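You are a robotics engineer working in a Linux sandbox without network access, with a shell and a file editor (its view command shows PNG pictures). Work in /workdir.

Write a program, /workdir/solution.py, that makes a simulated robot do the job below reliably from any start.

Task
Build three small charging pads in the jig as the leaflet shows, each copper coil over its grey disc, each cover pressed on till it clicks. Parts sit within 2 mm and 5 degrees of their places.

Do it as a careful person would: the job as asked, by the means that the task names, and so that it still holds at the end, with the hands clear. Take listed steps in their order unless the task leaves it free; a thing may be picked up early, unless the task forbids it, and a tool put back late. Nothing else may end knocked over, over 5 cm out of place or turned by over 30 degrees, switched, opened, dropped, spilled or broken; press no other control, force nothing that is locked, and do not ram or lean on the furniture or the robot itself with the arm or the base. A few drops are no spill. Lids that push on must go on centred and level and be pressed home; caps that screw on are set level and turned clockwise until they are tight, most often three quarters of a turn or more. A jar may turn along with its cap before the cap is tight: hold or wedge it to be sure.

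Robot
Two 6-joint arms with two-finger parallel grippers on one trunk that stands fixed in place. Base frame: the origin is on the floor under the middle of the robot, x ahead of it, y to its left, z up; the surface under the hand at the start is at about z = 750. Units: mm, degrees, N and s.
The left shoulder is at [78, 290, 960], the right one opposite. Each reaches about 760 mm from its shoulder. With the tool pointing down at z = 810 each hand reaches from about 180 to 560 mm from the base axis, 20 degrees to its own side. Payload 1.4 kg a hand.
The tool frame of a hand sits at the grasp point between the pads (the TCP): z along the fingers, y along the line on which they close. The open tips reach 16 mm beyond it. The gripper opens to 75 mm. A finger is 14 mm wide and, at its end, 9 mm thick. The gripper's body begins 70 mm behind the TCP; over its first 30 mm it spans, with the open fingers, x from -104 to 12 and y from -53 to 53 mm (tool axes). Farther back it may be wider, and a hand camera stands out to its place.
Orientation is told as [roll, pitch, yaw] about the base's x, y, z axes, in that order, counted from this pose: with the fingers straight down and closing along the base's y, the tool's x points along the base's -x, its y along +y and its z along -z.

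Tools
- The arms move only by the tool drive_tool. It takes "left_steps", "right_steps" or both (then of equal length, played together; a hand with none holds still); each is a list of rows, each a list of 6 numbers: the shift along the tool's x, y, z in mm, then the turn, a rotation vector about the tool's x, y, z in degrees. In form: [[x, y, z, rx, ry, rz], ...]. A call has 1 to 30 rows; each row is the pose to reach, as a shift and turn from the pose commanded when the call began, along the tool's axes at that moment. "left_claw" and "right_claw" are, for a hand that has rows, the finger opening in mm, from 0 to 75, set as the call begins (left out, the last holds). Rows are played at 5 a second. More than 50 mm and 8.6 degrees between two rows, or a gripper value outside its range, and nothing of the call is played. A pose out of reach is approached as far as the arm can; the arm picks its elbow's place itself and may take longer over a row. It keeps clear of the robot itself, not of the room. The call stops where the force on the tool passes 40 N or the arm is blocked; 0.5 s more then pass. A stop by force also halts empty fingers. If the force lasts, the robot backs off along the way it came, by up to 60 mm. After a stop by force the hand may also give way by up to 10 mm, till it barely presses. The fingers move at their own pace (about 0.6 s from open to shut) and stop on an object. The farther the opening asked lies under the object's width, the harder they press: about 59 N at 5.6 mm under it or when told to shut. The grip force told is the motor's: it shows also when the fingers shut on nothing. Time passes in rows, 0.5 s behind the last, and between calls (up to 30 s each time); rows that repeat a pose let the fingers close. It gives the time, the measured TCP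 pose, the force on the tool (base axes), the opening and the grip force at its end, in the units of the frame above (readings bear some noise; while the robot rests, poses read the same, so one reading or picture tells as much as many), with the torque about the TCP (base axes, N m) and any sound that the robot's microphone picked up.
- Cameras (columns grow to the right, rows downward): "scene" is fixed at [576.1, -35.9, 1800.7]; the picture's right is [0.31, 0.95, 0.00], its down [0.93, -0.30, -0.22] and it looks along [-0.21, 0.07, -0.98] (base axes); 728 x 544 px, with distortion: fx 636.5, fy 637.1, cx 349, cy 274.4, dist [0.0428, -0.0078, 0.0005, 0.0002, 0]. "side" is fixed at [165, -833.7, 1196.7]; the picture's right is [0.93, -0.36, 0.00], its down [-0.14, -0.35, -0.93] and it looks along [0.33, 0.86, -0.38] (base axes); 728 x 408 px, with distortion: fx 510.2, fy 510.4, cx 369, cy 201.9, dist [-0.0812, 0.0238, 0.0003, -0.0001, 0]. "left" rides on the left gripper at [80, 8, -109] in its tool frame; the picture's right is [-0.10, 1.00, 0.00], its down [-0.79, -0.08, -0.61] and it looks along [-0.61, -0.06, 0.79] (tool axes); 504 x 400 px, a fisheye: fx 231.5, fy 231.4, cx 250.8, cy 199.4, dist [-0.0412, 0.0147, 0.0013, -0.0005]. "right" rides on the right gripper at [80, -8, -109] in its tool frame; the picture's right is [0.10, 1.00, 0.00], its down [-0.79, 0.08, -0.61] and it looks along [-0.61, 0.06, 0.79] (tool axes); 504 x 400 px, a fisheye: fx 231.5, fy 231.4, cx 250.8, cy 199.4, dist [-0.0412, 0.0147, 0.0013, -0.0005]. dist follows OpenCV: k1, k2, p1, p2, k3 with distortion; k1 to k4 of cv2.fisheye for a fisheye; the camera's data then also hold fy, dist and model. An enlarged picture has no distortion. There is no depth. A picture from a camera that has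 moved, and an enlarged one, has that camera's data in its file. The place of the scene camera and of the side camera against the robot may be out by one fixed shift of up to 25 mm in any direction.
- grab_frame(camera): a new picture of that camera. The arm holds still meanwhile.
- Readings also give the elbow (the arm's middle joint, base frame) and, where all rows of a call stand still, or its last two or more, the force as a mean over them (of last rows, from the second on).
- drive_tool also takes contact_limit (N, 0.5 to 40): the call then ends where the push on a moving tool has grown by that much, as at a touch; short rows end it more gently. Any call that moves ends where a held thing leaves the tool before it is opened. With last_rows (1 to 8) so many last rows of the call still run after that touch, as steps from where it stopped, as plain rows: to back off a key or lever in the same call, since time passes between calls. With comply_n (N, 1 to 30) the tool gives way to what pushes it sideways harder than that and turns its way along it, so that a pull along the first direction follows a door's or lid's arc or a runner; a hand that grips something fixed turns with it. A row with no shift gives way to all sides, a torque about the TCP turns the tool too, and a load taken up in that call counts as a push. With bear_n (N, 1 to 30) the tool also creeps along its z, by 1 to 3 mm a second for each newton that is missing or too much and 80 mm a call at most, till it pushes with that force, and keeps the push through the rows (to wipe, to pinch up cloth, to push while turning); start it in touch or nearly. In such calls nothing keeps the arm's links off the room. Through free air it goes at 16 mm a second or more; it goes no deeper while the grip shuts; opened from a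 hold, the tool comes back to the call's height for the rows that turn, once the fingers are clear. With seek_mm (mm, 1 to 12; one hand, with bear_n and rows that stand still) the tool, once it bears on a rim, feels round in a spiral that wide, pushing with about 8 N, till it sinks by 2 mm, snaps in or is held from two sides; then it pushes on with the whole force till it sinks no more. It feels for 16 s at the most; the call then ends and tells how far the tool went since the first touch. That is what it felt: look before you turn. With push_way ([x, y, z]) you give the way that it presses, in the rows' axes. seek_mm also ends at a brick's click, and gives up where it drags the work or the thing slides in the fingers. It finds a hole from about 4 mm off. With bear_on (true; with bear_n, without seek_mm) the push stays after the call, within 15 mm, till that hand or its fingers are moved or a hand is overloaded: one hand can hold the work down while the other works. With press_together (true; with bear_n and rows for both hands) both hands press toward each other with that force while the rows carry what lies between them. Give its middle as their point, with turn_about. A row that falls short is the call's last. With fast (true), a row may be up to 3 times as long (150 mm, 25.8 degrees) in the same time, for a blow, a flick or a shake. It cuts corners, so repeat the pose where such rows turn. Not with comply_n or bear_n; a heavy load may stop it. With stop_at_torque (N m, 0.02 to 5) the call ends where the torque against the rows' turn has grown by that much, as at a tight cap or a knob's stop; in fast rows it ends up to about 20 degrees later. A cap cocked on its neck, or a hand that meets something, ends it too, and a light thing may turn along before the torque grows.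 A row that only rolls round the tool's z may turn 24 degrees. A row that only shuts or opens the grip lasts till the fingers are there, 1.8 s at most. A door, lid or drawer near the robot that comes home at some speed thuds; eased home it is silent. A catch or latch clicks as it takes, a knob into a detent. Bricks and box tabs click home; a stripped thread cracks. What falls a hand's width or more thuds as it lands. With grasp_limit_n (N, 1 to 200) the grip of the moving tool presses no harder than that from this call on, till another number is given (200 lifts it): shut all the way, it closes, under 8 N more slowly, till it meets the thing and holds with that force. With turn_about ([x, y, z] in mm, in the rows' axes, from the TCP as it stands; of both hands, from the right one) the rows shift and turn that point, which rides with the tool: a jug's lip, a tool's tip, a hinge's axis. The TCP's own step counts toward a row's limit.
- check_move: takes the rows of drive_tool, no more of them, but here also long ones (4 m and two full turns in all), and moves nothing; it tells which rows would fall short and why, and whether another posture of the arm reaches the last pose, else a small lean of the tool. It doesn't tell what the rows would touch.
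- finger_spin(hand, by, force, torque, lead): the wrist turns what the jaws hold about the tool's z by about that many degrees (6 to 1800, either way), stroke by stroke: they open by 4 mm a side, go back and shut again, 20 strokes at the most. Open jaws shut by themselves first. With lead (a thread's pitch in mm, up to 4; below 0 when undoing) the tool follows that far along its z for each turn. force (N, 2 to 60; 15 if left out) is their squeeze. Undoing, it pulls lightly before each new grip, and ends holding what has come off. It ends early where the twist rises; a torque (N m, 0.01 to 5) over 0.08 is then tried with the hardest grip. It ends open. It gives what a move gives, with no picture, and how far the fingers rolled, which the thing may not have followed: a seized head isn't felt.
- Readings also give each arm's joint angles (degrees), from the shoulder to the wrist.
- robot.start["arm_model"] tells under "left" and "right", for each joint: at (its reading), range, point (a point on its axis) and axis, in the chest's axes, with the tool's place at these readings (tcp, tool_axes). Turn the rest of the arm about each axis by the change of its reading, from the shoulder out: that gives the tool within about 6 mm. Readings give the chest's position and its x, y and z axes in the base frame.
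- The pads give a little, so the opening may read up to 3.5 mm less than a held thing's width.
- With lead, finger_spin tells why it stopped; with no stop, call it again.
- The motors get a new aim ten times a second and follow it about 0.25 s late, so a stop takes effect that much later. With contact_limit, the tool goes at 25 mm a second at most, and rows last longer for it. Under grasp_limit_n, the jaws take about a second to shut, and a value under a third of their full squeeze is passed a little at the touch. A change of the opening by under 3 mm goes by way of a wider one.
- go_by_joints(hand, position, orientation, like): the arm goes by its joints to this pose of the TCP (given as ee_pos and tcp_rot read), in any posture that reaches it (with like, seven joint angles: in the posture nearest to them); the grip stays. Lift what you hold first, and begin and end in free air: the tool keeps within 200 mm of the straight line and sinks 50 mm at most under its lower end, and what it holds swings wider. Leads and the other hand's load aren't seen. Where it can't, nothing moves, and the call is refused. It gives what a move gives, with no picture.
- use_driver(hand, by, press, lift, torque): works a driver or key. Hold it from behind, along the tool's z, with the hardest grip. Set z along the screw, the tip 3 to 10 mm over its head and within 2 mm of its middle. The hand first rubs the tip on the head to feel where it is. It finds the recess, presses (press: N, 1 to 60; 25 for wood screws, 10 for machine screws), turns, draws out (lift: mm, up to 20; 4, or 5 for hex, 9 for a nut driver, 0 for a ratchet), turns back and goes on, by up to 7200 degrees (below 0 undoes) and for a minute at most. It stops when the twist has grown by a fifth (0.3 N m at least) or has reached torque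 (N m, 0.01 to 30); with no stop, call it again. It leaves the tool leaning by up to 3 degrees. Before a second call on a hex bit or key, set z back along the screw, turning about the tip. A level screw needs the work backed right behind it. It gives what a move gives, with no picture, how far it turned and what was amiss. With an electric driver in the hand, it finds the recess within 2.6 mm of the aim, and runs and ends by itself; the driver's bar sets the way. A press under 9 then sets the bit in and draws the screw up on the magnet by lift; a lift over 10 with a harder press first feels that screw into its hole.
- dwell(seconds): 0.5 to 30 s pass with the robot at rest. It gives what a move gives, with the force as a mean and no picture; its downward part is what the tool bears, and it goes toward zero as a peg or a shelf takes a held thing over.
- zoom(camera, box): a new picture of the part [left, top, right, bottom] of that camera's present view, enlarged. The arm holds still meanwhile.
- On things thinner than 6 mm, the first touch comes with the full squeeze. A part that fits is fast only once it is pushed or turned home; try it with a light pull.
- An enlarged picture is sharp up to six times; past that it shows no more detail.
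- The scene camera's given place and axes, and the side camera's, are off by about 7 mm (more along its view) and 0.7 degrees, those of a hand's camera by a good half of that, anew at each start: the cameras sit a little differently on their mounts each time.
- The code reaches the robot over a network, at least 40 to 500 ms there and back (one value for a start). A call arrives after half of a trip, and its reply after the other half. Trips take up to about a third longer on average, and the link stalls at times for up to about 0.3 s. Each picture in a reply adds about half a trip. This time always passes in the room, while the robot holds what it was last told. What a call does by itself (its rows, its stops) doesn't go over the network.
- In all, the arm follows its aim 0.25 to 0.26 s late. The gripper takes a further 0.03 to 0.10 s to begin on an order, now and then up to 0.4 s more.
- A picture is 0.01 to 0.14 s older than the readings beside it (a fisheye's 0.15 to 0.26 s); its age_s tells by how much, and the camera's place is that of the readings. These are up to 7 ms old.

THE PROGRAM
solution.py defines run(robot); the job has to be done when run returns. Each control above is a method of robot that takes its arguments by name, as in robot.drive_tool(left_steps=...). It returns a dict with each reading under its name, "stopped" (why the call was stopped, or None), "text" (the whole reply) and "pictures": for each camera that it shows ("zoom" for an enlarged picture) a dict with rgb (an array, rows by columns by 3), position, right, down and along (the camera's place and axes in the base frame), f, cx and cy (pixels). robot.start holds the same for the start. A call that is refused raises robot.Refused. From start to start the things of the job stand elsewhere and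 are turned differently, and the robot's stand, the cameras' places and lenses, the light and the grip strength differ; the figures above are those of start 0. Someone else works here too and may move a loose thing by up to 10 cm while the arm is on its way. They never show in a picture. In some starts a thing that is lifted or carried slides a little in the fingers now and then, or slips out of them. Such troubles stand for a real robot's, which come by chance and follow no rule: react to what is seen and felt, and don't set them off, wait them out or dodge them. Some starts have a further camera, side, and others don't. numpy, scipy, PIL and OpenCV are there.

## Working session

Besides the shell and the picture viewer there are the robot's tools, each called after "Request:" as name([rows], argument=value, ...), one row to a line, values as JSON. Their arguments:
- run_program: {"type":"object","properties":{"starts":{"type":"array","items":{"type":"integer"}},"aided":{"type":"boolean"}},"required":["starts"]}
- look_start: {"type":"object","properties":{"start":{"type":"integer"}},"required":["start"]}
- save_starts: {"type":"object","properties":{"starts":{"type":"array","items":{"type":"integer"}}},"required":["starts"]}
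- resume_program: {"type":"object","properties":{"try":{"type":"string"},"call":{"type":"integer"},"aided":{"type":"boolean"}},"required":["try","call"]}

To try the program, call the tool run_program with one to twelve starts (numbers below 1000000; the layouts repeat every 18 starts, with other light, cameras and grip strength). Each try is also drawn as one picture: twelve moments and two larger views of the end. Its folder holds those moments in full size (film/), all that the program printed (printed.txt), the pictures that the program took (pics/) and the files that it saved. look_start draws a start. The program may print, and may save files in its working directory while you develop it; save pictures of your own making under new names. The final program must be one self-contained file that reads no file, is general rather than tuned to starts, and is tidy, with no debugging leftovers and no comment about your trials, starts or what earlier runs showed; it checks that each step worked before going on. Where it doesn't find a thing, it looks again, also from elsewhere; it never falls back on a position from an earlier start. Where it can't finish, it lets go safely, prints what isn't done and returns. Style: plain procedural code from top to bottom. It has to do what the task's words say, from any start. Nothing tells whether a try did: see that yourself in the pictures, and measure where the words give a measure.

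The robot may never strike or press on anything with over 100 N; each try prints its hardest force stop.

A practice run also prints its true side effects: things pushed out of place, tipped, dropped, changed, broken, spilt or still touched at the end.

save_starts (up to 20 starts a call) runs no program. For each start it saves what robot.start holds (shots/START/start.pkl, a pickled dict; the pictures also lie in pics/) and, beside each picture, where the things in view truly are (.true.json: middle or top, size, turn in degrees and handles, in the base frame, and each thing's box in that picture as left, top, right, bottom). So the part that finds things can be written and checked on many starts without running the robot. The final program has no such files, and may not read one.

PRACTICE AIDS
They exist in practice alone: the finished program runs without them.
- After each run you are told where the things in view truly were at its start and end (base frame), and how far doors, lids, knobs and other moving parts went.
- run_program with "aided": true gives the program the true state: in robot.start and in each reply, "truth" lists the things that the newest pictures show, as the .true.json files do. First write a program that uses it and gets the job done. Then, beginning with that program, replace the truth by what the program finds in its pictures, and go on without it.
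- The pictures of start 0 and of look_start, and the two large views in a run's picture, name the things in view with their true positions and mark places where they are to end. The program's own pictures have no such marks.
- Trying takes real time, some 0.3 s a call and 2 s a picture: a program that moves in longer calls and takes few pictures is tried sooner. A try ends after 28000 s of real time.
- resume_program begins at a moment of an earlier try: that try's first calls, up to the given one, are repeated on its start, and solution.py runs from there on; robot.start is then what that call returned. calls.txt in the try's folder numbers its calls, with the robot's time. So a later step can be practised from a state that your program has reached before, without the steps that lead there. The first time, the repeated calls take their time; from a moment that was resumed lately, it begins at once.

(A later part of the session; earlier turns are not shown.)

```bash
cd /workdir; cat dev/p3_arm.py
```

```text
# ---------------------------------------------------------------- kinematics

LEAST_ELBOW = 27.0
DEAD_BAND = np.array([0.38, 1.35, 0.6, 0.55, 0.75, 0.8])
WOBBLE = 0.42
SHOULDER = np.eye(6)[1]


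def make_arm(start, name):
    spec = start['arm_model'][name]
    chest = pose(start['chest position'], np.array(start['chest axes']).T)
    joints = [k for k, (low, high) in enumerate(spec['range']) if high > low]
    axes = np.array(spec['axis'])[joints] @ chest[:3, :3].T
    limits = np.array(spec['range'])[joints].T + [[5], [-5]]
    limits[0, 2] = LEAST_ELBOW
    return dict(name=name, side=1 if name == 'left' else -1, joints=joints, zero=np.array(spec['at'])[joints],
                points=apply(chest, np.array(spec['point'])[joints]), axes=axes / np.linalg.norm(axes, axis=1)[:, None],
                tool=chest @ pose(spec['tcp'], turn(turn_vector(np.array(spec['tool_axes']).T))), limits=limits,
                rests={(k, sense): [] for k in range(6) for sense in (1, -1)}, sense=np.zeros(6),
                mount=inv(read_pose(start, name)) @ cam_pose(start['pictures'][name]),
                sights=[], holds=None, parked=False, ready=False)


def read_pose(reply, name):
    return pose(reply[name + '_ee_pos'], tool_axes(reply[name + '_tcp_rot']))


def forward(arm, q):
    """The tool's pose as the motors tell it at joint angles q, and its Jacobian."""
    T, points, axes = np.eye(4), np.empty((6, 3)), np.empty((6, 3))
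    for k, (point, axis, angle) in enumerate(zip(arm['points'], arm['axes'], q - arm['zero'])):
        points[k], axes[k] = T[:3, :3] @ point + T[:3, 3], T[:3, :3] @ axis
        R = turn(axis * angle)
        T = T @ pose(point - R @ point, R)
    T = T @ arm['tool']
    return T, np.r_[np.radians(np.cross(axes, T[:3, 3] - points)).T, axes.T]


def solve(arm, T, q, limited=True):
    """Joint angles near q that come closest to the tool pose T, keeping its orientation first."""
    low, high = arm['limits'] if limited else (-360, 360)
    weight = np.array([1, 1, 3, 15, 15, 15.0])
    q = np.clip(q, low, high)
    for _ in range(40):
        A, J = forward(arm, q)
        e, J = gap(A, T) * weight, J * weight[:, None]
        for _ in range(3):
            d = np.linalg.solve(J.T @ J + 1e-3 * np.eye(6), J.T @ e)
            stuck = ((q <= low) & (d < 0)) | ((q >= high) & (d > 0))
            if not stuck.any():
                break
            J[:, stuck] = 0
        before, q = q, np.clip(q + d * min(1, 20 / (np.abs(d).max() + 1e-9)), low, high)
        if np.abs(q - before).max() < 2e-3:
            break
    return q


# ---------------------------------------------------------------- where the hand truly is
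# Each look tells how far the hand lies from its reading. A Gaussian process over joint and base offsets
# carries these sights over to other postures.

def error_basis(arm, q):
    T, J = forward(arm, q)
    B = np.eye(6)
    B[:3, 3:] = np.radians(np.cross(np.eye(3), T[:3, 3] - (400, 0, RESTING))).T
    return np.c_[J, B]


def error_spread(apart, age):
    """Covariance of the twelve offsets between two looks, so many degrees and so many looks apart."""
    steady = np.array([4, 4, 4, 4, 4, 4, 20, 20, 8, 0.3, 0.3, 1.0])
    by_posture = np.array([0.3, 0.4, 0.4, 0.4, 0.4, 0.4, 1.5, 1.5, 1.5, 0.1, 0.1, 0.1])
    passing = np.array([0.2, 0.1, 0.1, 0.15, 0.25, 0.2, 0.6, 0.6, 0.6, 0.1, 0.1, 0.1])
    return (steady ** 2 + by_posture ** 2 * np.exp(-0.5 * (apart[..., None] / 30) ** 2)
            + passing ** 2 * np.exp(-age[..., None] / 3))


def learn_error(arm, T):
    """Takes in that the tool truly is at T now."""
    sights = arm['sights']
    sights.append((arm['q'], error_basis(arm, arm['q']), gap(forward(arm, arm['q'])[0], T)))
    if len(sights) > 60:
        Q = np.array([s[0] for s in sights])
        apart = np.linalg.norm(Q[:, None] - Q, axis=2) + np.tril(np.full((len(Q), len(Q)), 1e3))
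        del sights[apart[:-8].min(1).argmin()]
    Q, F, E = (np.array(column) for column in zip(*sights))
    n = np.arange(len(Q))
    spread = error_spread(np.linalg.norm(Q[:, None] - Q, axis=2), np.abs(n[:, None] - n))
    K = np.einsum('iak,ijk,jbk->iajb', F, spread, F, optimize=True).reshape(E.size, E.size)
    K += np.diag(np.tile([0.005, 0.005, 0.005, 0.002, 0.002, 0.002], len(Q)))
    arm['pulls'] = Q, np.einsum('iak,ia->ik', F, np.linalg.solve(K, E.ravel()).reshape(E.shape))


def arm_error(arm, q):
    if not arm['sights']:
        return np.zeros(6)
    Q, pulls = arm['pulls']
    spread = error_spread(np.linalg.norm(Q - q, axis=1), np.arange(len(Q))[::-1])
    return error_basis(arm, q) @ (spread * pulls).sum(0)


def hand_pose(arm, q=None):
    q = arm['q'] if q is None else q
    return nudged(forward(arm, q)[0], arm_error(arm, q))


def joints_for(arm, T, q):
    """Joint readings near q at which the tool truly is at T."""
    for _ in range(6):
        before, q = q, solve(arm, nudged(T, -arm_error(arm, q)), q)
        if np.abs(q - before).max() < 0.05:
            break
    return q


def outward(arm, T):
    """The direction from the arm's shoulder to the pose T."""
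    way = T[:2, 3] - arm['points'][0, :2]
    return np.degrees(np.arctan2(way[1], way[0]))


def posture(arm, T):
    """Joint readings with the elbow up for the true tool pose T, and how far they fall short of it."""
    q = joints_for(arm, T, np.array([-outward(arm, T), 40, 80, 55, 90, 0]))
    e = gap(hand_pose(arm, q), T)
    return q, np.linalg.norm(e[:3]) + 5 * np.linalg.norm(e[3:])


# ---------------------------------------------------------------- moving

def listen(cell, reply):
    """Counts the clicks that a reply tells of."""
    cell['snaps'] += any('heard' in line and 'snap' in line for line in reply.get('text', '').splitlines())
    [print('SOUND', line[:150]) for line in reply.get('text', '').splitlines() if any(w in line.lower() for w in ('sound', 'click', 'hear', 'thud', 'snap'))]  #D
    return reply


def take_readings(cell, reply):
    for arm in cell['arms']:
        name = arm['name']
        arm['q'] = solve(arm, read_pose(reply, name), np.array(reply[name + '_joint angles'])[arm['joints']], False)
        arm['width'] = reply[name + '_gripper_width']
        arm['force'] = np.array(reply[name + '_contact_force'])  #D
        if arm['holds'] and arm['width'] < arm['slip width']:
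            print('NOTE slipped', arm['holds']['kind'], arm['width'], reply['time'], hand_pose(arm)[:3, 3])  #D
            arm['holds'].update(T=hand_pose(arm) @ arm['grip'], lost=True)
            arm['holds'] = None
    cell['time'] = reply['time']  #D
    return listen(cell, reply)


def jump(cell, arm, q):
    """Goes by the joints, which also makes the commanded pose known."""
    arm['aim'] = forward(arm, q + (lags(arm, q, 1) + lags(arm, q, -1)) / 2)[0]
    like = np.zeros(7)
    like[arm['joints']] = q
    try:
        reply = cell['robot'].go_by_joints(hand=arm['name'], position=arm['aim'][:3, 3].tolist(),
                                           orientation=tool_angles(arm['aim']).tolist(), like=like.tolist())
        take_readings(cell, reply)
    except cell['robot'].Refused:
        print('NOTE jump refused')  #D
        arm['aim'] = forward(arm, arm['q'])[0]
    print('   jump miss', arm['q'] - q)  #D


def play(cell, arm, aims, claw=None, **options):
    """Commands the tool through the poses aims, in as many rows and calls as that takes."""
    path = [arm['aim']]
    for T in aims:
        start, d = path[-1], gap(path[-1], T)
        n = int(max(np.linalg.norm(d[:3]) / 48, np.linalg.norm(d[3:]) / 8.2)) + 1
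        path += [nudged(start, d * k / n) for k in range(1, n + 1)]
    if claw is not None:
        options[arm['name'] + '_claw'] = float(np.clip(claw, 0, 75))
    for first in range(1, len(path), 30):
        rows = [gap(np.eye(4), inv(arm['aim']) @ T).tolist() for T in path[first:first + 30]]
        reply = take_readings(cell, cell['robot'].drive_tool(**{arm['name'] + '_steps': rows}, **options))
        arm['aim'] = path[first + len(rows) - 1]
        pickle.dump(dict(name=arm['name'], aim=solve(arm, arm['aim'], arm['q'], False), q=arm['q'], J=forward(arm, arm['q'])[1], w=np.r_[arm['force'], reply[arm['name'] + '_torque']], opt=options, stopped=reply['stopped'], text=reply['text'], held=bool(arm['holds'])), open('moves.pkl', 'ab'))  #D
        [print('REACH', line[:150]) for line in reply['text'].splitlines() if 'out of reach' in line.lower()]  #D
        if reply['stopped']:
            print('STOPPED', reply['stopped'])  #D
            jump(cell, arm, arm['q'])
            break
    return reply


def lags(arm, q, sense):
    """How far behind its aim each joint comes to rest near q when it runs in the direction sense."""
    out = sense * DEAD_BAND
    for k in range(6):
        if arm['rests'][k, sense]:
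            Q, lag, trust = (np.array(column[::-1]) for column in zip(*arm['rests'][k, sense][-60:]))
            near, age = np.exp(-0.5 * ((Q - q)[:, :3] ** 2).sum(1) / 10 ** 2), np.arange(len(Q))
            weight = trust * (0.02 + near * (0.15 + 0.6 ** age))
            out[k] = (weight @ lag + 0.05 * out[k]) / (weight.sum() + 0.05)
    return out


def follow(cell, arm, path, claw=None, push=False):
    """Leads the joints along a path of readings, aiming ahead of each by its lag.

    The wrist's aim wobbles inside its dead band, which keeps the robot's own pose solver from resting early.
    At the end the aim goes to the middle of the dead band, where nothing creeps, unless the hand is to push.
    """
    start = before = arm['q']
    ahead, behind = lags(arm, path[-1], 1), lags(arm, path[-1], -1)
    middle, band = (ahead + behind) / 2, (ahead - behind) / 2
    sense, aims = np.zeros(6), []
    for q in path:
        moves = np.abs(q - before) > 0.03
        sense, before = np.where(moves, np.sign(q - before), sense), np.where(moves, q, before)
        aims.append(q + middle + band * sense)
    rows = np.array([(start + middle + aims[0]) / 2] + aims + aims[-1:] * 3)
    rows[::-1, 5] += WOBBLE * ((-1.0) ** np.arange(len(rows)) * (sense[5] or 1) - sense[5])
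    if not push:
        halfway = np.r_[0.5 * (band * sense)[:5], -WOBBLE * (sense[5] or 1)]
        rows = np.vstack([rows, path[-1] + middle + halfway, path[-1] + middle])
    stopped = play(cell, arm, [forward(arm, q)[0] for q in rows], claw)['stopped']
    arm['parked'], arm['sense'] = False, np.where(sense, sense, arm['sense'])
    for k in np.flatnonzero(sense * (not stopped and not push)):
        stuck = abs(arm['q'][k] - start[k]) < min(0.08, 0.5 * abs(path[-1][k] - start[k]))
        lag = sense[k] * np.clip(sense[k] * (aims[-1][k] - arm['q'][k]) + 0.15 * stuck, 0, 2.5 * DEAD_BAND[k])
        arm['rests'][k, sense[k]].append((arm['q'], lag, 0.3 if len(path) > 6 else 1.0))
    print('   move %.1fs' % cell['time'], 'dq', path[-1] - start, 'miss', arm['q'] - path[-1], gap(forward(arm, path[-1])[0], forward(arm, arm['q'])[0])[:3]) if cell.get('loud') else 0  #D
    pickle.dump(dict(name=arm['name'], start=start, goal=path[-1], q=arm['q'], aim=aims[-1], sense=sense, n=len(path), push=push, last=path[-1] - ([start] + path)[-2]), open('follows.pkl', 'ab'))  #D
    return not stopped


def straight(arm, q, T, step):
    """Joint readings that take the tool from where it is at q to the true pose T in a line."""
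    here = hand_pose(arm, q)
    d, path = gap(here, T), [q]
    n = int(max(np.linalg.norm(d[:3]) / step, np.linalg.norm(d[3:]) * 4 / step)) + 1
    for k in range(1, n + 1):
        path.append(joints_for(arm, nudged(here, d * k / n), path[-1]))
    return path[1:]


def move(cell, arm, T, claw=None, step=6.0, push=False):
    return follow(cell, arm, straight(arm, arm['q'], T, step), claw, push)


def tip_gap(A, B):
    """Shift and turn of the fingertips from tool pose A to B: along the hand's heading, across it and up."""
    tip = pose((0, 0, 15))
    return (gap(A @ tip, B @ tip).reshape(2, 3) @ turn((0, 0, yaw_of(B)))).ravel()


def miss(arm, q, T, hover=0):
    """The way from joint angles q to the true pose T, or to the place hover above T on the shoulder's arc."""
    error = tip_gap(hand_pose(arm, q), T)
    if hover:
        arc = tip_gap(hand_pose(arm, q + SHOULDER), T) - error
        error[:2] -= error[2] * arc[:2] / arc[2]
        error[2] += hover
    return error


def adjust(cell, arm, T, tolerance, hover=0, push=False):
    """A short move toward the true pose T by as few joints as will do, since each one lands a little off."""
    q, tolerance = arm['q'], np.array(tolerance)
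    error = miss(arm, q, T, hover) / tolerance
    J = np.array([error - miss(arm, q + d, T, hover) / tolerance for d in np.eye(6)]).T
    options = []
    for used in itertools.product((0, 1), repeat=6):
        d = np.linalg.solve((J * used).T @ (J * used) + 0.01 * np.eye(6), (J * used).T @ error)
        d = np.clip(q + d, *(arm['limits'] + [[-3], [3]])) - q
        scatter = np.where(d * arm['sense'] > 0, 0.08, 0.14) * used
        options.append((((error - J @ d) ** 2).sum() + ((J * scatter) ** 2).sum() + 100 * (not any(used)), d))
    d = min(options, key=lambda o: o[0])[1]
    n = int(np.linalg.norm(J[:3] @ d * tolerance[:3]) / 3) + 1
    return follow(cell, arm, [q + d * k / n for k in range(1, n + 1)], push=push)


def swing(cell, arm, rise, push=False):
    """Raises or lowers the hand by the shoulder alone, whose arc no lag of any joint can bend."""
    q, n = arm['q'], int(abs(rise) / 2.5) + 1
    d = SHOULDER * rise / (forward(arm, q)[1][2] @ SHOULDER)
    return follow(cell, arm, [q + d * k / n for k in range(1, n + 1)], push=push)


def travel(cell, arm, T, claw=None):
    """Rises clear of the things on the table and swings over to the true pose T."""
    here, goal = hand_pose(arm), posture(arm, T)[0]
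    low = max(here[2, 3], min(T[2, 3], RESTING + 60))
    path = [arm['q']] + straight(arm, arm['q'], raised(here, low - here[2, 3]), 12)
    start = path[-1]
    d = gap(hand_pose(arm, start), T)
    n = int(max(np.linalg.norm(d[:3]) / 35, np.linalg.norm(d[3:]) / 7)) + 2
    for t in np.sin(np.arange(1, n + 1) / n * np.pi / 2):
        q = start + (goal - start) * t
        A = hand_pose(arm, q)
        path.append(joints_for(arm, raised(A, low + (T[2, 3] - low) * t - A[2, 3]), q))
    return follow(cell, arm, path[1:], claw)


def set_claw(cell, arm, width, **options):
    return play(cell, arm, [arm['aim']] * 2, width, **options)


def rest_pose(arm):
    return pose((260, 450 * arm['side'], 960), POINTING_DOWN)


def park(cell, arm):
    if not arm['parked']:
        travel(cell, arm, raised(hand_pose(arm), max(0, RESTING + 90 - hand_pose(arm)[2, 3])))
        travel(cell, arm, rest_pose(arm))
        arm['parked'] = True


# ---------------------------------------------------------------- looking with a hand

WIDE_VIEW, FINGER_VIEW = [110, 10, 390, 290], [172, 110, 332, 270]


def snap(cell, arm, box):
    reply = listen(cell, cell['robot'].zoom(camera=arm['name'], box=box))
    TRUTH(cell, reply)  #D
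    return dict(reply['pictures']['zoom'])


def TRUTH(cell, reply):  #D
    things = reply.get('truth') or []  #D
    things = things.get('things', []) if isinstance(things, dict) else things  #D
    if not cell.get('told'): cell['told'] = True; print('truth form', list(reply), str(reply.get('truth'))[:600])  #D
    try:  #D
        known = cell.setdefault('true', set())  #D
        for t in things:  #D
            key = (t['name'], *t['centre'], t.get('tilt', 0))  #D
            if key not in known and cell.get('n', 0) > 3: print('      true', t['name'], [round(v) for v in t['centre']], 'yaw', t['yaw'], 'tilt', t.get('tilt'))  #D
            known.add(key)  #D
    except Exception as e: print('truth error', e)  #D


def fingers(arm, models, T):
    half = arm['width'] / 2 + 0.17
    return [dict(model=models[s], T=T @ pose((0, s * half, 0)), sigma=np.zeros(6)) for s in (1, -1)]


def calibrate_mount(cell, arm):
    """Finds where the hand's camera sits from the outlines of the fingers at two openings."""
    bodies = []
    for width in (35, 75):
        set_claw(cell, arm, width)
        pic = snap(cell, arm, FINGER_VIEW)
        bodies += [dict(b, pics=[pic]) for b in fingers(arm, FINGER_OUTLINES, np.eye(4))]
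    starts = [nudged(arm['mount'], np.array([shift, shift, 0, 0, 0, 0])) for shift in (0, 3, -3)]
    fits = [fit(None, start, (5, 5, 5, 0.3, 0.3, 0.3), bodies, (16, 10, 6, 4, 2, 1)) for start in starts]
    mount, bodies = max(fits, key=lambda f: overall_match(f[1]))
    print('mount', arm['name'], gap(arm['mount'], mount), np.array([overall_match(f[1]) for f in fits]))  #D
    [DBG(cell, 'mount', b['pics'], mount, [c for c in bodies if c['pics'][0] is b['pics'][0]]) for b in bodies[::2]]  #D
    if overall_match(bodies) > 0.35:
        arm['mount'] = mount
    return overall_match(bodies) > 0.35


def hand_bulk(arm, T):
    return fingers(arm, FINGER_BULKS, T) + [dict(model=PALM, T=T, sigma=np.zeros(6))]


def see_grip(arm, pics):
    """Finds how the part sits in the fingers now, searching wider where it has slid or turned."""
    part, before = arm['holds'], arm['grip']

    def between_pads(T):
        return np.linalg.norm(gap(before, T)[:3]) < 10 and abs(gap(before, T)[1]) < 3

    body = dict(model=part['model'], T=before, sigma=np.array([2, 1, 2, 3, 4, 3.0]))
    bulk = hand_bulk(arm, np.eye(4))
    fits = refit(pics, arm['mount'], body, bulk, allowed=between_pads)
    if not fits or fits[0]['match'] < 0.9 * arm['grip match']:
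        turns = [(0, a, 0) for a in range(-32, 33, 8)]
        if part['kind'] == 'cover':
            square_up = np.degrees(np.cross(before[:3, 1], (0, np.sign(before[1, 1]), 0)))
            turns += [square_up * (a, 0, b) for a in (0, 0.5, 1) for b in (0, 0.5, 1)]
        starts = [nudged(before, np.r_[0, 0, 0, d]) for d in turns]
        fits = refit(pics, arm['mount'], body, bulk, starts, 8, between_pads, level=arm['mount'][:3, 2])
    part['match'] = fits[0]['match'] if fits else 0
    d = gap(before, fits[0]['T']) if fits else np.full(6, 99.)  #D
    print('  NOTE grip changed', d, '%.2f %.2f' % (part['match'], arm['grip match'])) if np.abs(d[:3]).max() > 2 or np.abs(d[3:]).max() > 3 else 0  #D
    if part['match'] > 0.3:
        arm['grip'], arm['grip match'] = fits[0]['T'], max(part['match'], 0.97 * min(arm['grip match'], 0.6))


def locate(arm, pics, world, degrees):
    """The camera's pose and the bodies of world as they best match the pictures, and whether these agree."""
    def scene_from(C):
        T, held = C @ inv(arm['mount']), arm['holds']
        riding = hand_bulk(arm, T) + ([dict(model=held['model'], T=T @ arm['grip'], sigma=np.zeros(6))] if held else [])
        return world + [dict(b, held=True) for b in riding]

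    expected, fits = hand_pose(arm) @ arm['mount'], []
    for reach in (degrees, 2 * degrees + 3):
        cameras = likely_cameras(pics[0], expected, scene_from(expected), reach) if reach else []
        spread = np.repeat([3 + 1.5 * reach, 0.8 + 0.3 * reach], 3)
        for C in cameras + [expected] * (not fits):
            fits.append(fit(pics[:1], C, spread, scene_from(C), (8, 5, 3, 1.5, 1) if reach else (6, 3, 1.5, 1)))
        C, bodies = max(fits, key=lambda f: overall_match(f[1]))
        wide = overall_match(bodies)
        if wide > 0.5:
            break
    if len(pics) > 1:
        C, bodies = fit(pics, C, spread, scene_from(C), (5, 3, 2, 1.5, 1), bodies)
    arm['wide'] = wide  #D
    return C, bodies, overall_match(bodies) > wide - 0.09


def look(cell, arm, degrees=0, loose=None, close=True, veil=None):
    """Matches the map to the hand's pictures and updates the hand's true pose, the map and the grip.

    degrees is how far the view may be from the expected one; loose is a body and how far it may have moved;
    veil is a body that only hides others. A stretched arm sways after a move, so it is given time to calm down.
    """
    hand = hand_pose(arm)
    things = [b for b in cell['bodies'] if not b.get('lost') and b is not arm['holds']
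              and np.linalg.norm(b['T'][:2, 3] - hand[:2, 3]) < (400 if 'slots' in b else 230)]
    world = [dict(b, sigma=np.array(loose[1]) if loose and b is loose[0] else b['sigma']) for b in things]
    if veil:
        world.append(dict(model=dict(veil['model'], W=0 * veil['model']['W']), T=veil['T'], sigma=np.zeros(6)))
    for pause in (0.5 * (arm['q'][2] < 60), 1):
        time.sleep(pause)
        pics = [snap(cell, arm, box) for box in [WIDE_VIEW] + [FINGER_VIEW] * bool(close or arm['holds'])]
        if arm['holds']:
            see_grip(arm, pics)
        C, bodies, agree = locate(arm, pics, world, degrees)
        if agree:
            break
        print('  NOTE swaying %.2f %.2f elbow %.0f' % (arm['wide'], overall_match(bodies), arm['q'][2]))  #D
    T = C @ inv(arm['mount'])
    good = overall_match(bodies) > 0.3 and (len(arm['sights']) < 3 or np.linalg.norm(gap(hand, T)[:3]) < 25)
    print('  look %d %s %.2f' % (cell.get('n', 0), arm['name'][0], overall_match(bodies)), '%.2f' % arm['wide'], 'off', gap(hand, T), ' '.join('%s:%.2f/%d' % (b.get('kind', 'held')[:2], b['match'], b['seen']) for b in bodies if b['seen'] > 15))  #D
    DBG(cell, '%.2f' % overall_match(bodies), pics, C, bodies)  #D
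    arm['view'] = pics, C if good else hand @ arm['mount']
    if not good:
        return False
    learn_error(arm, T)
    for thing, b in zip(things, bodies):
        thing['seen'], thing['match'] = b['seen'], b['match']
        if b['match'] > 0.3:
            least = (0.3, 0.3, 0.3, 0.3, 0.3, 0.05 if 'slots' in thing else 0.3)
            thing['T'], thing['sigma'] = b['T'], np.where(thing['sigma'] > 0, np.maximum(b['left'], least), 0)
            if 'nest' in thing:
                thing['T'] = nudged(thing['nest'], np.clip(gap(thing['nest'], b['T']), -1.2, 1.2))
    return True


def apart_from_others(cell, part):
    """A test of whether a pose is clear of the other parts that could be taken for this one."""
    others = [b['T'][:2, 3] for b in cell['bodies']
              if b is not part and not b.get('lost') and (b['kind'] == part['kind'] or b.get('stocked'))]
    return lambda T: np.linalg.norm(T[:2, 3] - np.reshape(others, (-1, 2)), axis=1).min(initial=99) > 14


def lacks_green(cell, pic, C, board):
    """How much less green the board looks than it did on its tray, allowing for this camera's colour cast."""
    around = flat(*board['T'][:2, 3], TABLE + 5), np.vstack([ring(r, 0) for r in (35, 50, 65)])
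    cast = np.median(colours(pic, C, *around) - colours(cell['first view'], cell['scene'], *around), axis=0)
    red, green, _ = np.median(inner_colours(pic, C, 'board', board['T']) - cast - board['colours'], axis=0)
    return max(0, red - green - 0.1)


def inspect(cell, arm, part, reach, starts=None, seated=None):
    """Looks how a part lies that may be tilted and up to reach from where it is taken to be, or from the starts.

    The pose seated, where one is given, is preferred to any that matches little better.
    """
    part['lost'] = True
    look(cell, arm, 2, veil=None if starts else part)
    pics, C = arm['view']
    body = dict(part, sigma=np.array(STRAY_SIGMA if starts else (2, 2, 2, 4, 4, 2.0)))
    bulk, free = hand_bulk(arm, C @ inv(arm['mount'])), apart_from_others(cell, part)
    fits = refit_part(pics, C, body, bulk, starts or tilted(part['T'], [10]), reach, free, 10 if starts else 5)
    if starts and part['kind'] == 'board':
        fits = [dict(b, score=b['score'] - lacks_green(cell, pics[0], C, b)) for b in fits]
        fits.sort(key=lambda b: -b['score'])
    if seated is not None:
        snug = refit(pics, C, dict(part, T=seated, sigma=np.array(SEATED_SIGMA)), bulk)
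        fits = [b for b in snug if all(b['score'] > other['score'] - 0.07 for other in fits)] + fits
    print('  inspect', np.array([b['score'] for b in fits]), gap(part['T'], fits[0]['T']) if fits else '', 'BACK' if fits and is_overturned(fits[0]) else '')  #D
    DBG(cell, 'inspect', pics, C, fits[:1])  #D
    if fits and fits[0]['score'] > (0.35 if starts else 0.3):
        part.update(model=fits[0]['model'], T=fits[0]['T'], sigma=np.array([1, 1, 1, 2, 2, 1.0]), lost=False)
    return not part['lost']


def DBG(cell, text, pics, C, bodies):  #D
    n = cell['n'] = cell.get('n', 0) + 1  #D
    keep = [{k: (b[k] if k != 'model' else next((name for name, m in MODELS.items() if m is b[k]), None)) for k in ('model', 'T', 'sigma', 'held', 'match', 'seen') if k in b} for b in bodies]  #D
    views = [dict(pic={k: v for k, v in pic.items() if isinstance(k, str) and k not in ('slopes', 'rgb')}, jpg=cv2.imencode('.png', pic['rgb'])[1], marks=[(outline(pic, C, b, bodies)[1].astype(np.float32), bool(b.get('held'))) for b in bodies]) for pic in pics]  #D
    pickle.dump(dict(views=views, C=C, bodies=keep, text=text), open('look%03d.pkl' % (n - 1), 'wb'))  #D


def wake(cell, arm):
    """Parks the other arm and, the first time, finds out where this one's hand and camera truly are."""
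    for other in cell['arms']:
        if other is not arm:
            park(cell, other)
    jig = cell['jig']['T']
    for x, y, z in ((70, 80, 130), (30, 100, 150), (100, 40, 140)):
        if not arm['ready']:
            travel(cell, arm, pose(apply(jig, (x, y * arm['side'], z)), POINTING_DOWN))
            arm['ready'] = calibrate_mount(cell, arm) and look(cell, arm, 14, close=False)
    return arm['ready']
```

```bash
cd /workdir; for s in 112 113 114 115 117 120 123; do echo "#### $s"; grep -nE "FAIL|^\[|Pad" runs/036_start$s/log.txt | head -20; done
```

```text
#### 112
728:FAIL board 1
1210:FAIL board 1
1746:FAIL cover 0
2553:FAIL cover 0
2557:Pad 1 is not done, it lacks: cover
2558:Pad 2 is not done, it lacks: board, cover
2559:Pad 3 is built.
#### 113
1617:FAIL cover 1
2160:FAIL cover 2
2580:FAIL cover 1
2582:FAIL cover 2
2586:Pad 1 is built.
2587:Pad 2 is not done, it lacks: cover
2588:Pad 3 is not done, it lacks: cover
#### 114
873:FAIL board 0
1310:FAIL board 2
1566:FAIL board 0
1917:FAIL board 2
1942:FAIL cover 1
1944:FAIL cover 1
1948:Pad 1 is not done, it lacks: board, cover
1949:Pad 2 is not done, it lacks: cover
1950:Pad 3 is not done, it lacks: board, cover
#### 115
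944:FAIL board 0
990:FAIL board 0
1228:Pad 1 is not done, it lacks: board, cover
1229:Pad 2 is built.
1230:Pad 3 is built.
#### 117
545:FAIL board 1
618:FAIL board 0
756:FAIL board 1
1083:FAIL board 0
1181:Pad 1 is not done, it lacks: board, cover
1182:Pad 2 is not done, it lacks: board, cover
1183:Pad 3 is built.
#### 120
1394:FAIL cover 1
2044:FAIL cover 1
2048:Pad 1 is built.
2049:Pad 2 is not done, it lacks: cover
2050:Pad 3 is built.
#### 123
1799:FAIL cover 0
2368:FAIL cover 0
2372:Pad 1 is not done, it lacks: cover
2373:Pad 2 is built.
2374:Pad 3 is built.
```

```bash
cd /workdir; cat > dev/seg.sh <<'EOF'
#!/bin/bash
# seg.sh RUN_START from to [pattern]
sed -n "$2,$3p" /workdir/runs/$1/log.txt | awk '/look /{l=$2} /^==|inspect|true |NOTE|FAIL|closed|STOP|SOUND|view|feel|placed|slid|lay at/{print NR+'$2'-1, l, $0}' | grep -v swaying | sed -E 's/ +/ /g; s/\[ /[/g; s/ \]/]/g; s/(\.[0-9])[0-9]+([ \]])/\1\2/g' | cut -c1-${4:-130}
EOF
chmod +x dev/seg.sh; grep -n "CHECKPOINT" runs/036_start117/log.txt | tr '\n' ' '; echo; dev/seg.sh 036_start117 400 760
```

```text
84:CHECKPOINT 120.5 124:CHECKPOINT 174.2 163:CHECKPOINT 224.4 211:CHECKPOINT 295.1 269:CHECKPOINT 372.2 329:CHECKPOINT 438.9 378:CHECKPOINT 507.7 429:CHECKPOINT 571.9 481:CHECKPOINT 631.9 546:CHECKPOINT 773.5 619:CHECKPOINT 921.6 696:CHECKPOINT 1027.2 757:CHECKPOINT 1172.5 1084:CHECKPOINT 1775.8 1178:CHECKPOINT 1907.7 
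400 true copper coil [533, -175, 789] yaw -89.0 tilt 0
404 110 true copper coil [366, -59, 819] yaw -107.0 tilt 1
407 111 true copper coil [365, -60, 787] yaw -107.0 tilt 1
411 112 true copper coil [368, -59, 782] yaw -108.0 tilt 0
415 113 true copper coil [369, -58, 782] yaw -108.0 tilt 0
419 114 true copper coil [368, -59, 778] yaw -108.0 tilt 4
420 114 NOTE grip changed [-0.01 -0.04 -0. 0.64 3.01 -0.01] 0.54 0.56
425 115 true copper coil [366, -60, 775] yaw -108.0 tilt 0
427 116 inspect [0.53 0.57 0.54 0.53 0.53 0.51 0.14] [-1.15 -1. -4.07 0.68 -3.73 0.33] 
428 116 placed [-0.42 -0.44 -0.03 -0.26 -0.2 -0.54] tilt 0.3
430 116 == coil [502.74 -235.91 766.] to [330.94 53.05] right (10, 0, 0, 0, -1.9) 15 571.9
432 116 true cover board [410, -371, 758] yaw -90.0 tilt 0
450 123 closed 38.5
452 123 true copper coil [535, -250, 791] yaw -93.0 tilt 1
456 124 true copper coil [366, 37, 815] yaw -102.0 tilt 2
459 125 true copper coil [366, 40, 788] yaw -101.0 tilt 1
463 126 true copper coil [369, 43, 784] yaw -101.0 tilt 0
467 127 true copper coil [368, 42, 783] yaw -101.0 tilt 0
471 128 true ferrite disc [366, 40, 773] yaw -70.0 tilt 0
472 128 true copper coil [367, 41, 778] yaw -101.0 tilt 1
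477 129 true copper coil [366, 40, 775] yaw -102.0 tilt 0
479 130 inspect [0.55 0.57 0.54 0.54 0.15 0.13] [-0.3 -0.15 -2.88 0.8 -0.78 0.49] 
480 130 placed [-0.13 0.02 0.1 -0.23 -0.57 -0.65] tilt 0.6
482 130 == board [422.29 -47.63 766.] to [297.22 -47.52] right (5, 0, 0, 0, -2.2) 10 631.9
492 134 closed 43.1
494 134 true circuit board [457, -61, 793] yaw -89.0 tilt 1
498 135 NOTE test drop [405.69 -46.69 806.11]
504 135 NOTE lost board [405.69 -46.69 766.]
506 135 view right [0. -0. 37.68] [356.55 -75.82 816.]
508 135 true circuit board [423, -62, 751] yaw -97.0 tilt 167
510 136 inspect [0.33 0.31 0.3 0.29 0.24 -0.04 -0.06 -0.08 -0.09 -0.11 -0.13] [3.71 0.89 -17.95 -36.93 3.02 174.36] 
516 136 NOTE lost board [405.69 -46.69 766.]
518 136 view right [0. -0. 33.74] [265.32 -167.44 816.]
520 136 true post cap [325, 395, 757] yaw -90.0 tilt 0
522 138 inspect [0.19 0.13 0.12 0.11 0.11 0.06 0.03 -0.04 -0.06 -0.07 -0.11 -0.13 -0.14] [-16.25 -9.28 6.75 70.74 1.19 165.15] BAC
528 138 NOTE lost board [405.69 -46.69 766.]
530 138 view left [0. -0. -55.09] [276.22 -2.41 816.]
533 140 inspect [0.06 0.03 0.01 -0. -0. -0.02 -0.04 -0.04 -0.04 -0.05 -0.06 -0.06 -0.08 -0.09 -0.12] [-10.57 -5.05 -14.62 -72.3 -2
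539 140 NOTE lost board [405.69 -46.69 766.]
541 140 view left [0. -10. -45.07] [366.78 -0.47 816.]
544 142 inspect [0.07 0.06 0.03 -0.02 -0.12] [-33.95 -5.46 -16.54 74.24 0.39 163.51] BACK
545 142 FAIL board 1
547 142 == board [420.18 52.61 766.] to [295.53 52.81] left (0, 0, 0, 0, -2.2) 5 773.5
566 149 closed 43.1
568 149 true circuit board [457, 38, 796] yaw -90.0 tilt 1
572 150 NOTE test drop [413.86 59.26 797.09]
578 150 NOTE lost board [413.86 59.26 766.]
580 150 view right [0. -0. 37.67] [356.55 -75.84 816.]
582 150 true circuit board [445, 46, 765] yaw -89.0 tilt 75
584 151 inspect [0.33 0.32 0.31 0.3 0.23 0.01 0. -0. -0.03 -0.07] [3.34 0.55 -17.33 -39. 3.71 173.8] 
590 151 NOTE lost board [413.86 59.26 766.]
592 151 view left [0. -0. -34.55] [376.67 87.16 816.]
595 153 inspect [0.3 0.27 0.21 0.12 0.1 0.09 0.02 0.02 0.01 0. -0.03 -0.06 -0.06] [-8.29 5.46 8.84 -1. -34.33 -0.02] 
601 153 NOTE lost board [413.86 59.26 766.]
603 153 view left [0. -10. -46.67] [349.78 0.16 816.]
606 155 inspect [0.34 0.29 0.01 0.01 -0.01 -0.05 -0.06 -0.06 -0.08 -0.1 -0.11] [2.86 -4.65 -13.82 -45.16 40.34 167.94] BACK
612 155 NOTE lost board [413.86 59.26 766.]
614 155 view right [0. -10. 45.43] [375.22 13.55 816.]
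617 157 inspect [0.23 -0. -0.04] [-0.2 -0.76 -5.29 -2.53 2.49 -1.4] 
618 157 FAIL board 0
620 157 == board [424. -147.67 766.] to [298.69 -147.94] right (0, 0, 0, 0, -2.2) 4 921.6
633 162 closed 42.9
635 162 true circuit board [456, -162, 794] yaw -89.0 tilt 1
639 163 NOTE test drop [429.28 -151.76 812.02]
645 163 NOTE lost board [429.28 -151.76 766.]
647 163 view right [0. -0. 21.6] [392.89 -172.3 816.]
649 163 true circuit board [462, -166, 768] yaw -90.0 tilt 0
651 164 inspect [0.61 0.59 0.58 0.58 0.58 0.58 0.58 0.57 0.57 0.42 0.3 -0.06 -0.07] [-0.46 1.11 -0.44 -0.11 -0.12 0.19] 
652 164 NOTE found [430.02 -152.14 765.56] yaw 1 tilt 0
653 164 placed [6.7 -4.62 -0.44 -0.1 -0.13 -0.39] tilt 0.2
654 164 == board [430.02 -152.14 765.56] to [297.89 -147.58] right (0, 0, 0, 0, -2.2) 4 974.0
664 168 feel False
666 168 closed 42.9
668 168 true circuit board [463, -166, 794] yaw -90.0 tilt 3
672 169 true circuit board [330, -160, 821] yaw -90.0 tilt 0
675 170 true circuit board [330, -161, 790] yaw -90.0 tilt 0
679 171 true circuit board [333, -160, 782] yaw -90.0 tilt 0
683 172 true circuit board [333, -159, 783] yaw -90.0 tilt 0
687 173 true circuit board [331, -160, 778] yaw -90.0 tilt 1
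692 174 true circuit board [331, -160, 774] yaw -90.0 tilt 0
694 175 inspect [0.59 0.56 0.56 0.56 0.56 0.33] [-0.64 -0.16 -2.72 -0.3 0.21 -0.26] 
695 175 placed [-0.1 -0.13 0.08 -0.56 -0.43 -0.3] tilt 0.7
702 175 NOTE lost board [405.69 -46.69 766.]
704 175 view right [0. -0. 37.67] [356.55 -75.82 816.]
707 177 inspect [0.38 0.33 0.31 0.31 0.29 0.22 0.03 -0.02 -0.04] [4.16 1.58 -18.73 -0.04 -15.84 -1.27] 
708 177 NOTE found [391.55 -45.54 747.27] yaw -6 tilt 16
709 177 == board [391.55 -45.54 747.27] to [296.98 -47.01] right (10, 0, 0, 0, -2.2) 59 1054.2
717 179 NOTE lost board [391.55 -45.54 766.]
719 179 view right [0. -0. 37.77] [355.91 -75.56 816.]
722 180 inspect [0.33 0.31 0.31 0.29 0.23 0.08 0.04 0.02 0.01 -0.08] [4.36 0.5 -17.87 -39.89 3.97 174.58] 
728 180 NOTE lost board [391.55 -45.54 766.]
730 180 view left [0. -0. -34.53] [377.43 86.78 816.]
733 182 inspect [0.32 0.32 0.3 0.21 0.05 0.03 -0.02 -0.03 -0.04 -0.04 -0.05 -0.07] [-7.94 5.01 6.95 -5.36 -31.74 -1.43] 
739 182 NOTE lost board [391.55 -45.54 766.]
741 182 view left [0. -10. -46.7] [349.1 0.49 816.]
744 184 inspect [0.3 -0.04 -0.04 -0.05 -0.07 -0.1 -0.12 -0.12 -0.14 -0.17 -0.17] [0.82 1.89 -4.7 -9.31 -3.31 0.67] BACK
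750 184 NOTE lost board [391.55 -45.54 766.]
752 184 view right [0. -10. 45.75] [371.46 13.29 816.]
755 186 inspect [0.33 0.25 0.23 0.21 -0.04] [-12.25 -12.82 12.19 -0.14 -34.5 0.2] 
756 186 FAIL board 1
```

```bash
cd /workdir; grep -n "CHECKPOINT" runs/036_start120/log.txt | tail -6| tr '\n' ' '; echo; dev/seg.sh 036_start120 780 1400 | head -120
```

```text
686:CHECKPOINT 1034.2 776:CHECKPOINT 1179.1 862:CHECKPOINT 1304.8 934:CHECKPOINT 1419.5 1395:CHECKPOINT 2190.3 2045:CHECKPOINT 3086.1 
789 202 closed 55.5
791 202 true top cover [334, -278, 798] yaw 8.0 tilt 0
795 203 NOTE test drop [334.99 -268.4 797.24]
801 203 NOTE lost cover [334.99 -268.4 766.]
803 203 view right [0. -0. 6.17] [294.79 -278.79 816.]
805 203 true top cover [326, -277, 771] yaw 7.0 tilt 0
807 204 inspect [0.72 0.69 0.69 0.69 0.69 0.47 0.47 0.47 0.41 0.35 0.31] [-0.11 1.23 0.13 -0.09 0.15 0.14] 
808 204 NOTE found [335.83 -269.11 766.13] yaw -83 tilt 0
809 204 placed [-8.22 1.54 0.13 0.23 0.14 179.28] tilt 0.2
810 204 == cover [335.83 -269.11 766.13] to [372.51 147.65] right (20, 0, 0, 0, 1.5) 41 1236.9
820 208 closed 55.4
822 208 true top cover [327, -277, 797] yaw 8.0 tilt 0
826 209 true top cover [353, 138, 812] yaw 90.0 tilt 1
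829 210 true top cover [355, 140, 782] yaw 90.0 tilt 1
830 210 NOTE grip changed [2.17 -0.19 4.73 0.89 -0.23 -0.24] 0.58 0.56
834 211 true top cover [358, 146, 789] yaw 90.0 tilt 1
838 212 true top cover [358, 145, 786] yaw 90.0 tilt 1
842 213 true ferrite disc [366, 140, 773] yaw -80.0 tilt 0
843 213 true copper coil [366, 140, 775] yaw -54.0 tilt 0
844 213 true circuit board [331, 140, 774] yaw -91.0 tilt 0
845 213 true top cover [357, 142, 783] yaw 90.0 tilt 1
846 213 true top cover [357, 143, 783] yaw 90.0 tilt 1
850 214 true top cover [356, 141, 780] yaw 90.0 tilt 1
853 215 SOUND heard: snap
857 215 true copper coil [367, 141, 775] yaw -54.0 tilt 0
858 215 true top cover [356, 141, 776] yaw 90.0 tilt 0
860 216 inspect [0.74 0.71 0.71 0.71 0.5 0.47] [0.83 -0.2 0.27 1.09 0.47 -0.14] 
861 216 placed [0.55 0.16 -0.21 -0.18 0.41 -0.05] tilt 0.4
863 216 == cover [542.08 -244.58 766.] to [369.87 -52.53] right (0, 0, 0, 0, 1.5) 5 1304.8
876 221 closed 55.5
878 221 true top cover [528, -250, 792] yaw 8.0 tilt 2
882 222 NOTE test drop [511.04 -210.37 809.82]
888 222 NOTE lost cover [511.04 -210.37 766.]
890 222 view right [0. -0. 10.87] [474.36 -224.69 816.]
892 222 true top cover [502, -216, 764] yaw -10.0 tilt 10
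894 223 inspect [0.76 0.73 0.73 0.73 0.73 0.73 0.73 0.73 0.73 0.49 0.48] [-0.93 0.76 -6.74 -9.41 -2.35 0.2] 
895 223 NOTE found [513.74 -212.14 759.26] yaw 78 tilt 10
896 223 == cover [513.74 -212.14 759.26] to [369.87 -52.53] right (0, 0, 0, 0, 4.4) 15 1360.9
909 228 closed 55.3
911 228 true top cover [503, -216, 790] yaw -10.0 tilt 10
915 229 true top cover [355, -61, 819] yaw 90.0 tilt 1
918 230 true top cover [357, -59, 789] yaw 90.0 tilt 0
922 231 true top cover [358, -58, 783] yaw 90.0 tilt 0
925 232 SOUND heard: snap
929 232 true copper coil [366, -60, 775] yaw -116.0 tilt 0
930 232 true top cover [356, -60, 776] yaw 90.0 tilt 0
932 233 inspect [0.76 0.73 0.73 0.73 0.73 0.73] [0.94 0.54 0.22 0.57 -0.54 0.07] 
933 233 placed [0.4 -0.1 -0.47 -0.16 0.45 -0.27] tilt 0.5
935 233 == cover [442.82 -257.37 766.] to [371.06 47.04] right (0, 0, 0, 0, 1.5) 4 1419.5
951 239 closed 55.3
953 239 true top cover [432, -264, 796] yaw 8.0 tilt 1
957 240 NOTE test drop [374.12 3.84 807.78]
963 240 NOTE lost cover [374.12 3.84 766.]
965 240 view left [0. -0. -42.6] [344.82 43.47 816.]
967 240 true circuit board [331, 40, 774] yaw -91.0 tilt 0
968 240 true circuit board [331, -60, 774] yaw -90.0 tilt 0
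969 240 true top cover [359, 5, 780] yaw -80.0 tilt 5
971 241 inspect [0.63 0.63 0.62 0.62 0.46 0.46 0.46 0.39 0.39 0.34 0.32] [0.5 0.18 8.16 5.1 2.51 -0.41] 
972 241 NOTE found [373.44 12.03 774.16] yaw 9 tilt 6
973 241 == cover [373.44 12.03 774.16] to [371.02 46.84] left (0, 0, -20, 0, 4.4) 70 1482.1
981 244 true ferrite disc [366, -60, 773] yaw -68.0 tilt 0
994 248 true ferrite disc [367, -60, 773] yaw -68.0 tilt 0
1001 250 true circuit board [332, -60, 774] yaw -90.0 tilt 0
1002 250 true copper coil [367, -60, 775] yaw -116.0 tilt 0
1011 253 inspect [0.75 0.72 0.72 0.72 0.72 0.55] [-0.05 0.03 0.04 0.06 0.07 0.06] 
1012 253 == cover [373.37 12.2 774.38] to [371.15 46.99] left (0, 0, 0, 0, 4.4) 68 1541.3
1049 266 inspect [0.78 0.75 0.75 0.75 0.75 0.54] [0. -0.01 0.02 0.01 0.19 0.02] 
1050 266 == cover [373.4 12.19 774.43] to [371.17 46.98] left (5, 0, -20, 0, 4.4) 74 1601.5
1087 279 inspect [0.75 0.72 0.72 0.72 0.53 0.41] [-0.11 -0.01 0.04 -0.05 0.06 -0.01] 
1088 279 == cover [373.38 12.22 774.41] to [371.16 47.] left (0, 0, 0, 0, 4.4) 76 1663.2
1125 292 inspect [0.8 0.77 0.77 0.77 0.77 0.56] [-0.02 -0.04 0.06 0.12 0.31 -0.03] 
1126 292 == cover [373.4 12.19 774.46] to [371.16 46.97] left (0, 0, 20, 0, 4.4) 81 1723.8
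1137 296 true top cover [356, -60, 776] yaw 90.0 tilt 1
1164 305 inspect [0.77 0.74 0.74 0.74 0.49 0.49] [0.01 0.04 0.11 0.29 0. -0.02] 
1165 305 == cover [373.28 12.34 774.46] to [370.91 46.94] left (15, 0, 0, 0, 4.4) 91 1793.0
1202 318 inspect [0.77 0.74 0.74 0.74 0.74 0.51] [0.06 0.02 -0.04 -0.01 0.09 0.04] 
1203 318 == cover [373.67 12.29 774.35] to [371.24 47.03] left (0, 0, -20, 0, 4.4) 87 1859.2
1240 331 inspect [0.75 0.72 0.72 0.72 0.72 0.55] [-0.05 0.01 0.01 0.01 0.07 0.06] 
1241 331 == cover [373.39 12.2 774.36] to [371.16 46.96] left (0, 0, 0, 0, 4.4) 88 1922.4
1278 344 inspect [0.78 0.75 0.75 0.75 0.75 0.53] [-0.03 -0.01 0.04 -0.03 0.17 0.] 
1279 344 == cover [373.36 12.18 774.43] to [371.2 46.94] left (20, 0, -20, 0, 4.4) 90 1986.4
1316 357 inspect [0.71 0.68 0.68 0.68 0.68 0.49] [-0.18 -0.03 0.13 0.13 0.13 0.02] 
1317 357 == cover [373.74 12.25 774.35] to [371.33 47.02] left (0, 0, 20, 0, 4.4) 90 2051.1
1324 360 true ferrite disc [367, -59, 773] yaw -67.0 tilt 0
1355 370 inspect [0.77 0.74 0.74 0.74 0.49 0.4] [-0.03 0. 0.15 0.01 0.09 -0.] 
1356 370 == cover [373.23 12.29 774.49] to [370.92 46.96] left (15, 0, 0, 0, 4.4) 97 2123.7
1393 383 inspect [0.78 0.75 0.75 0.75 0.75 0.49] [0.07 0.03 -0.04 -0.07 0.1 0.03] 
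1394 383 FAIL cover 1
1396 383 == cover [373.66 12.3 774.33] to [371.25 47.04] left (0, 0, -20, 0, 4.4) 97 2190.3
```

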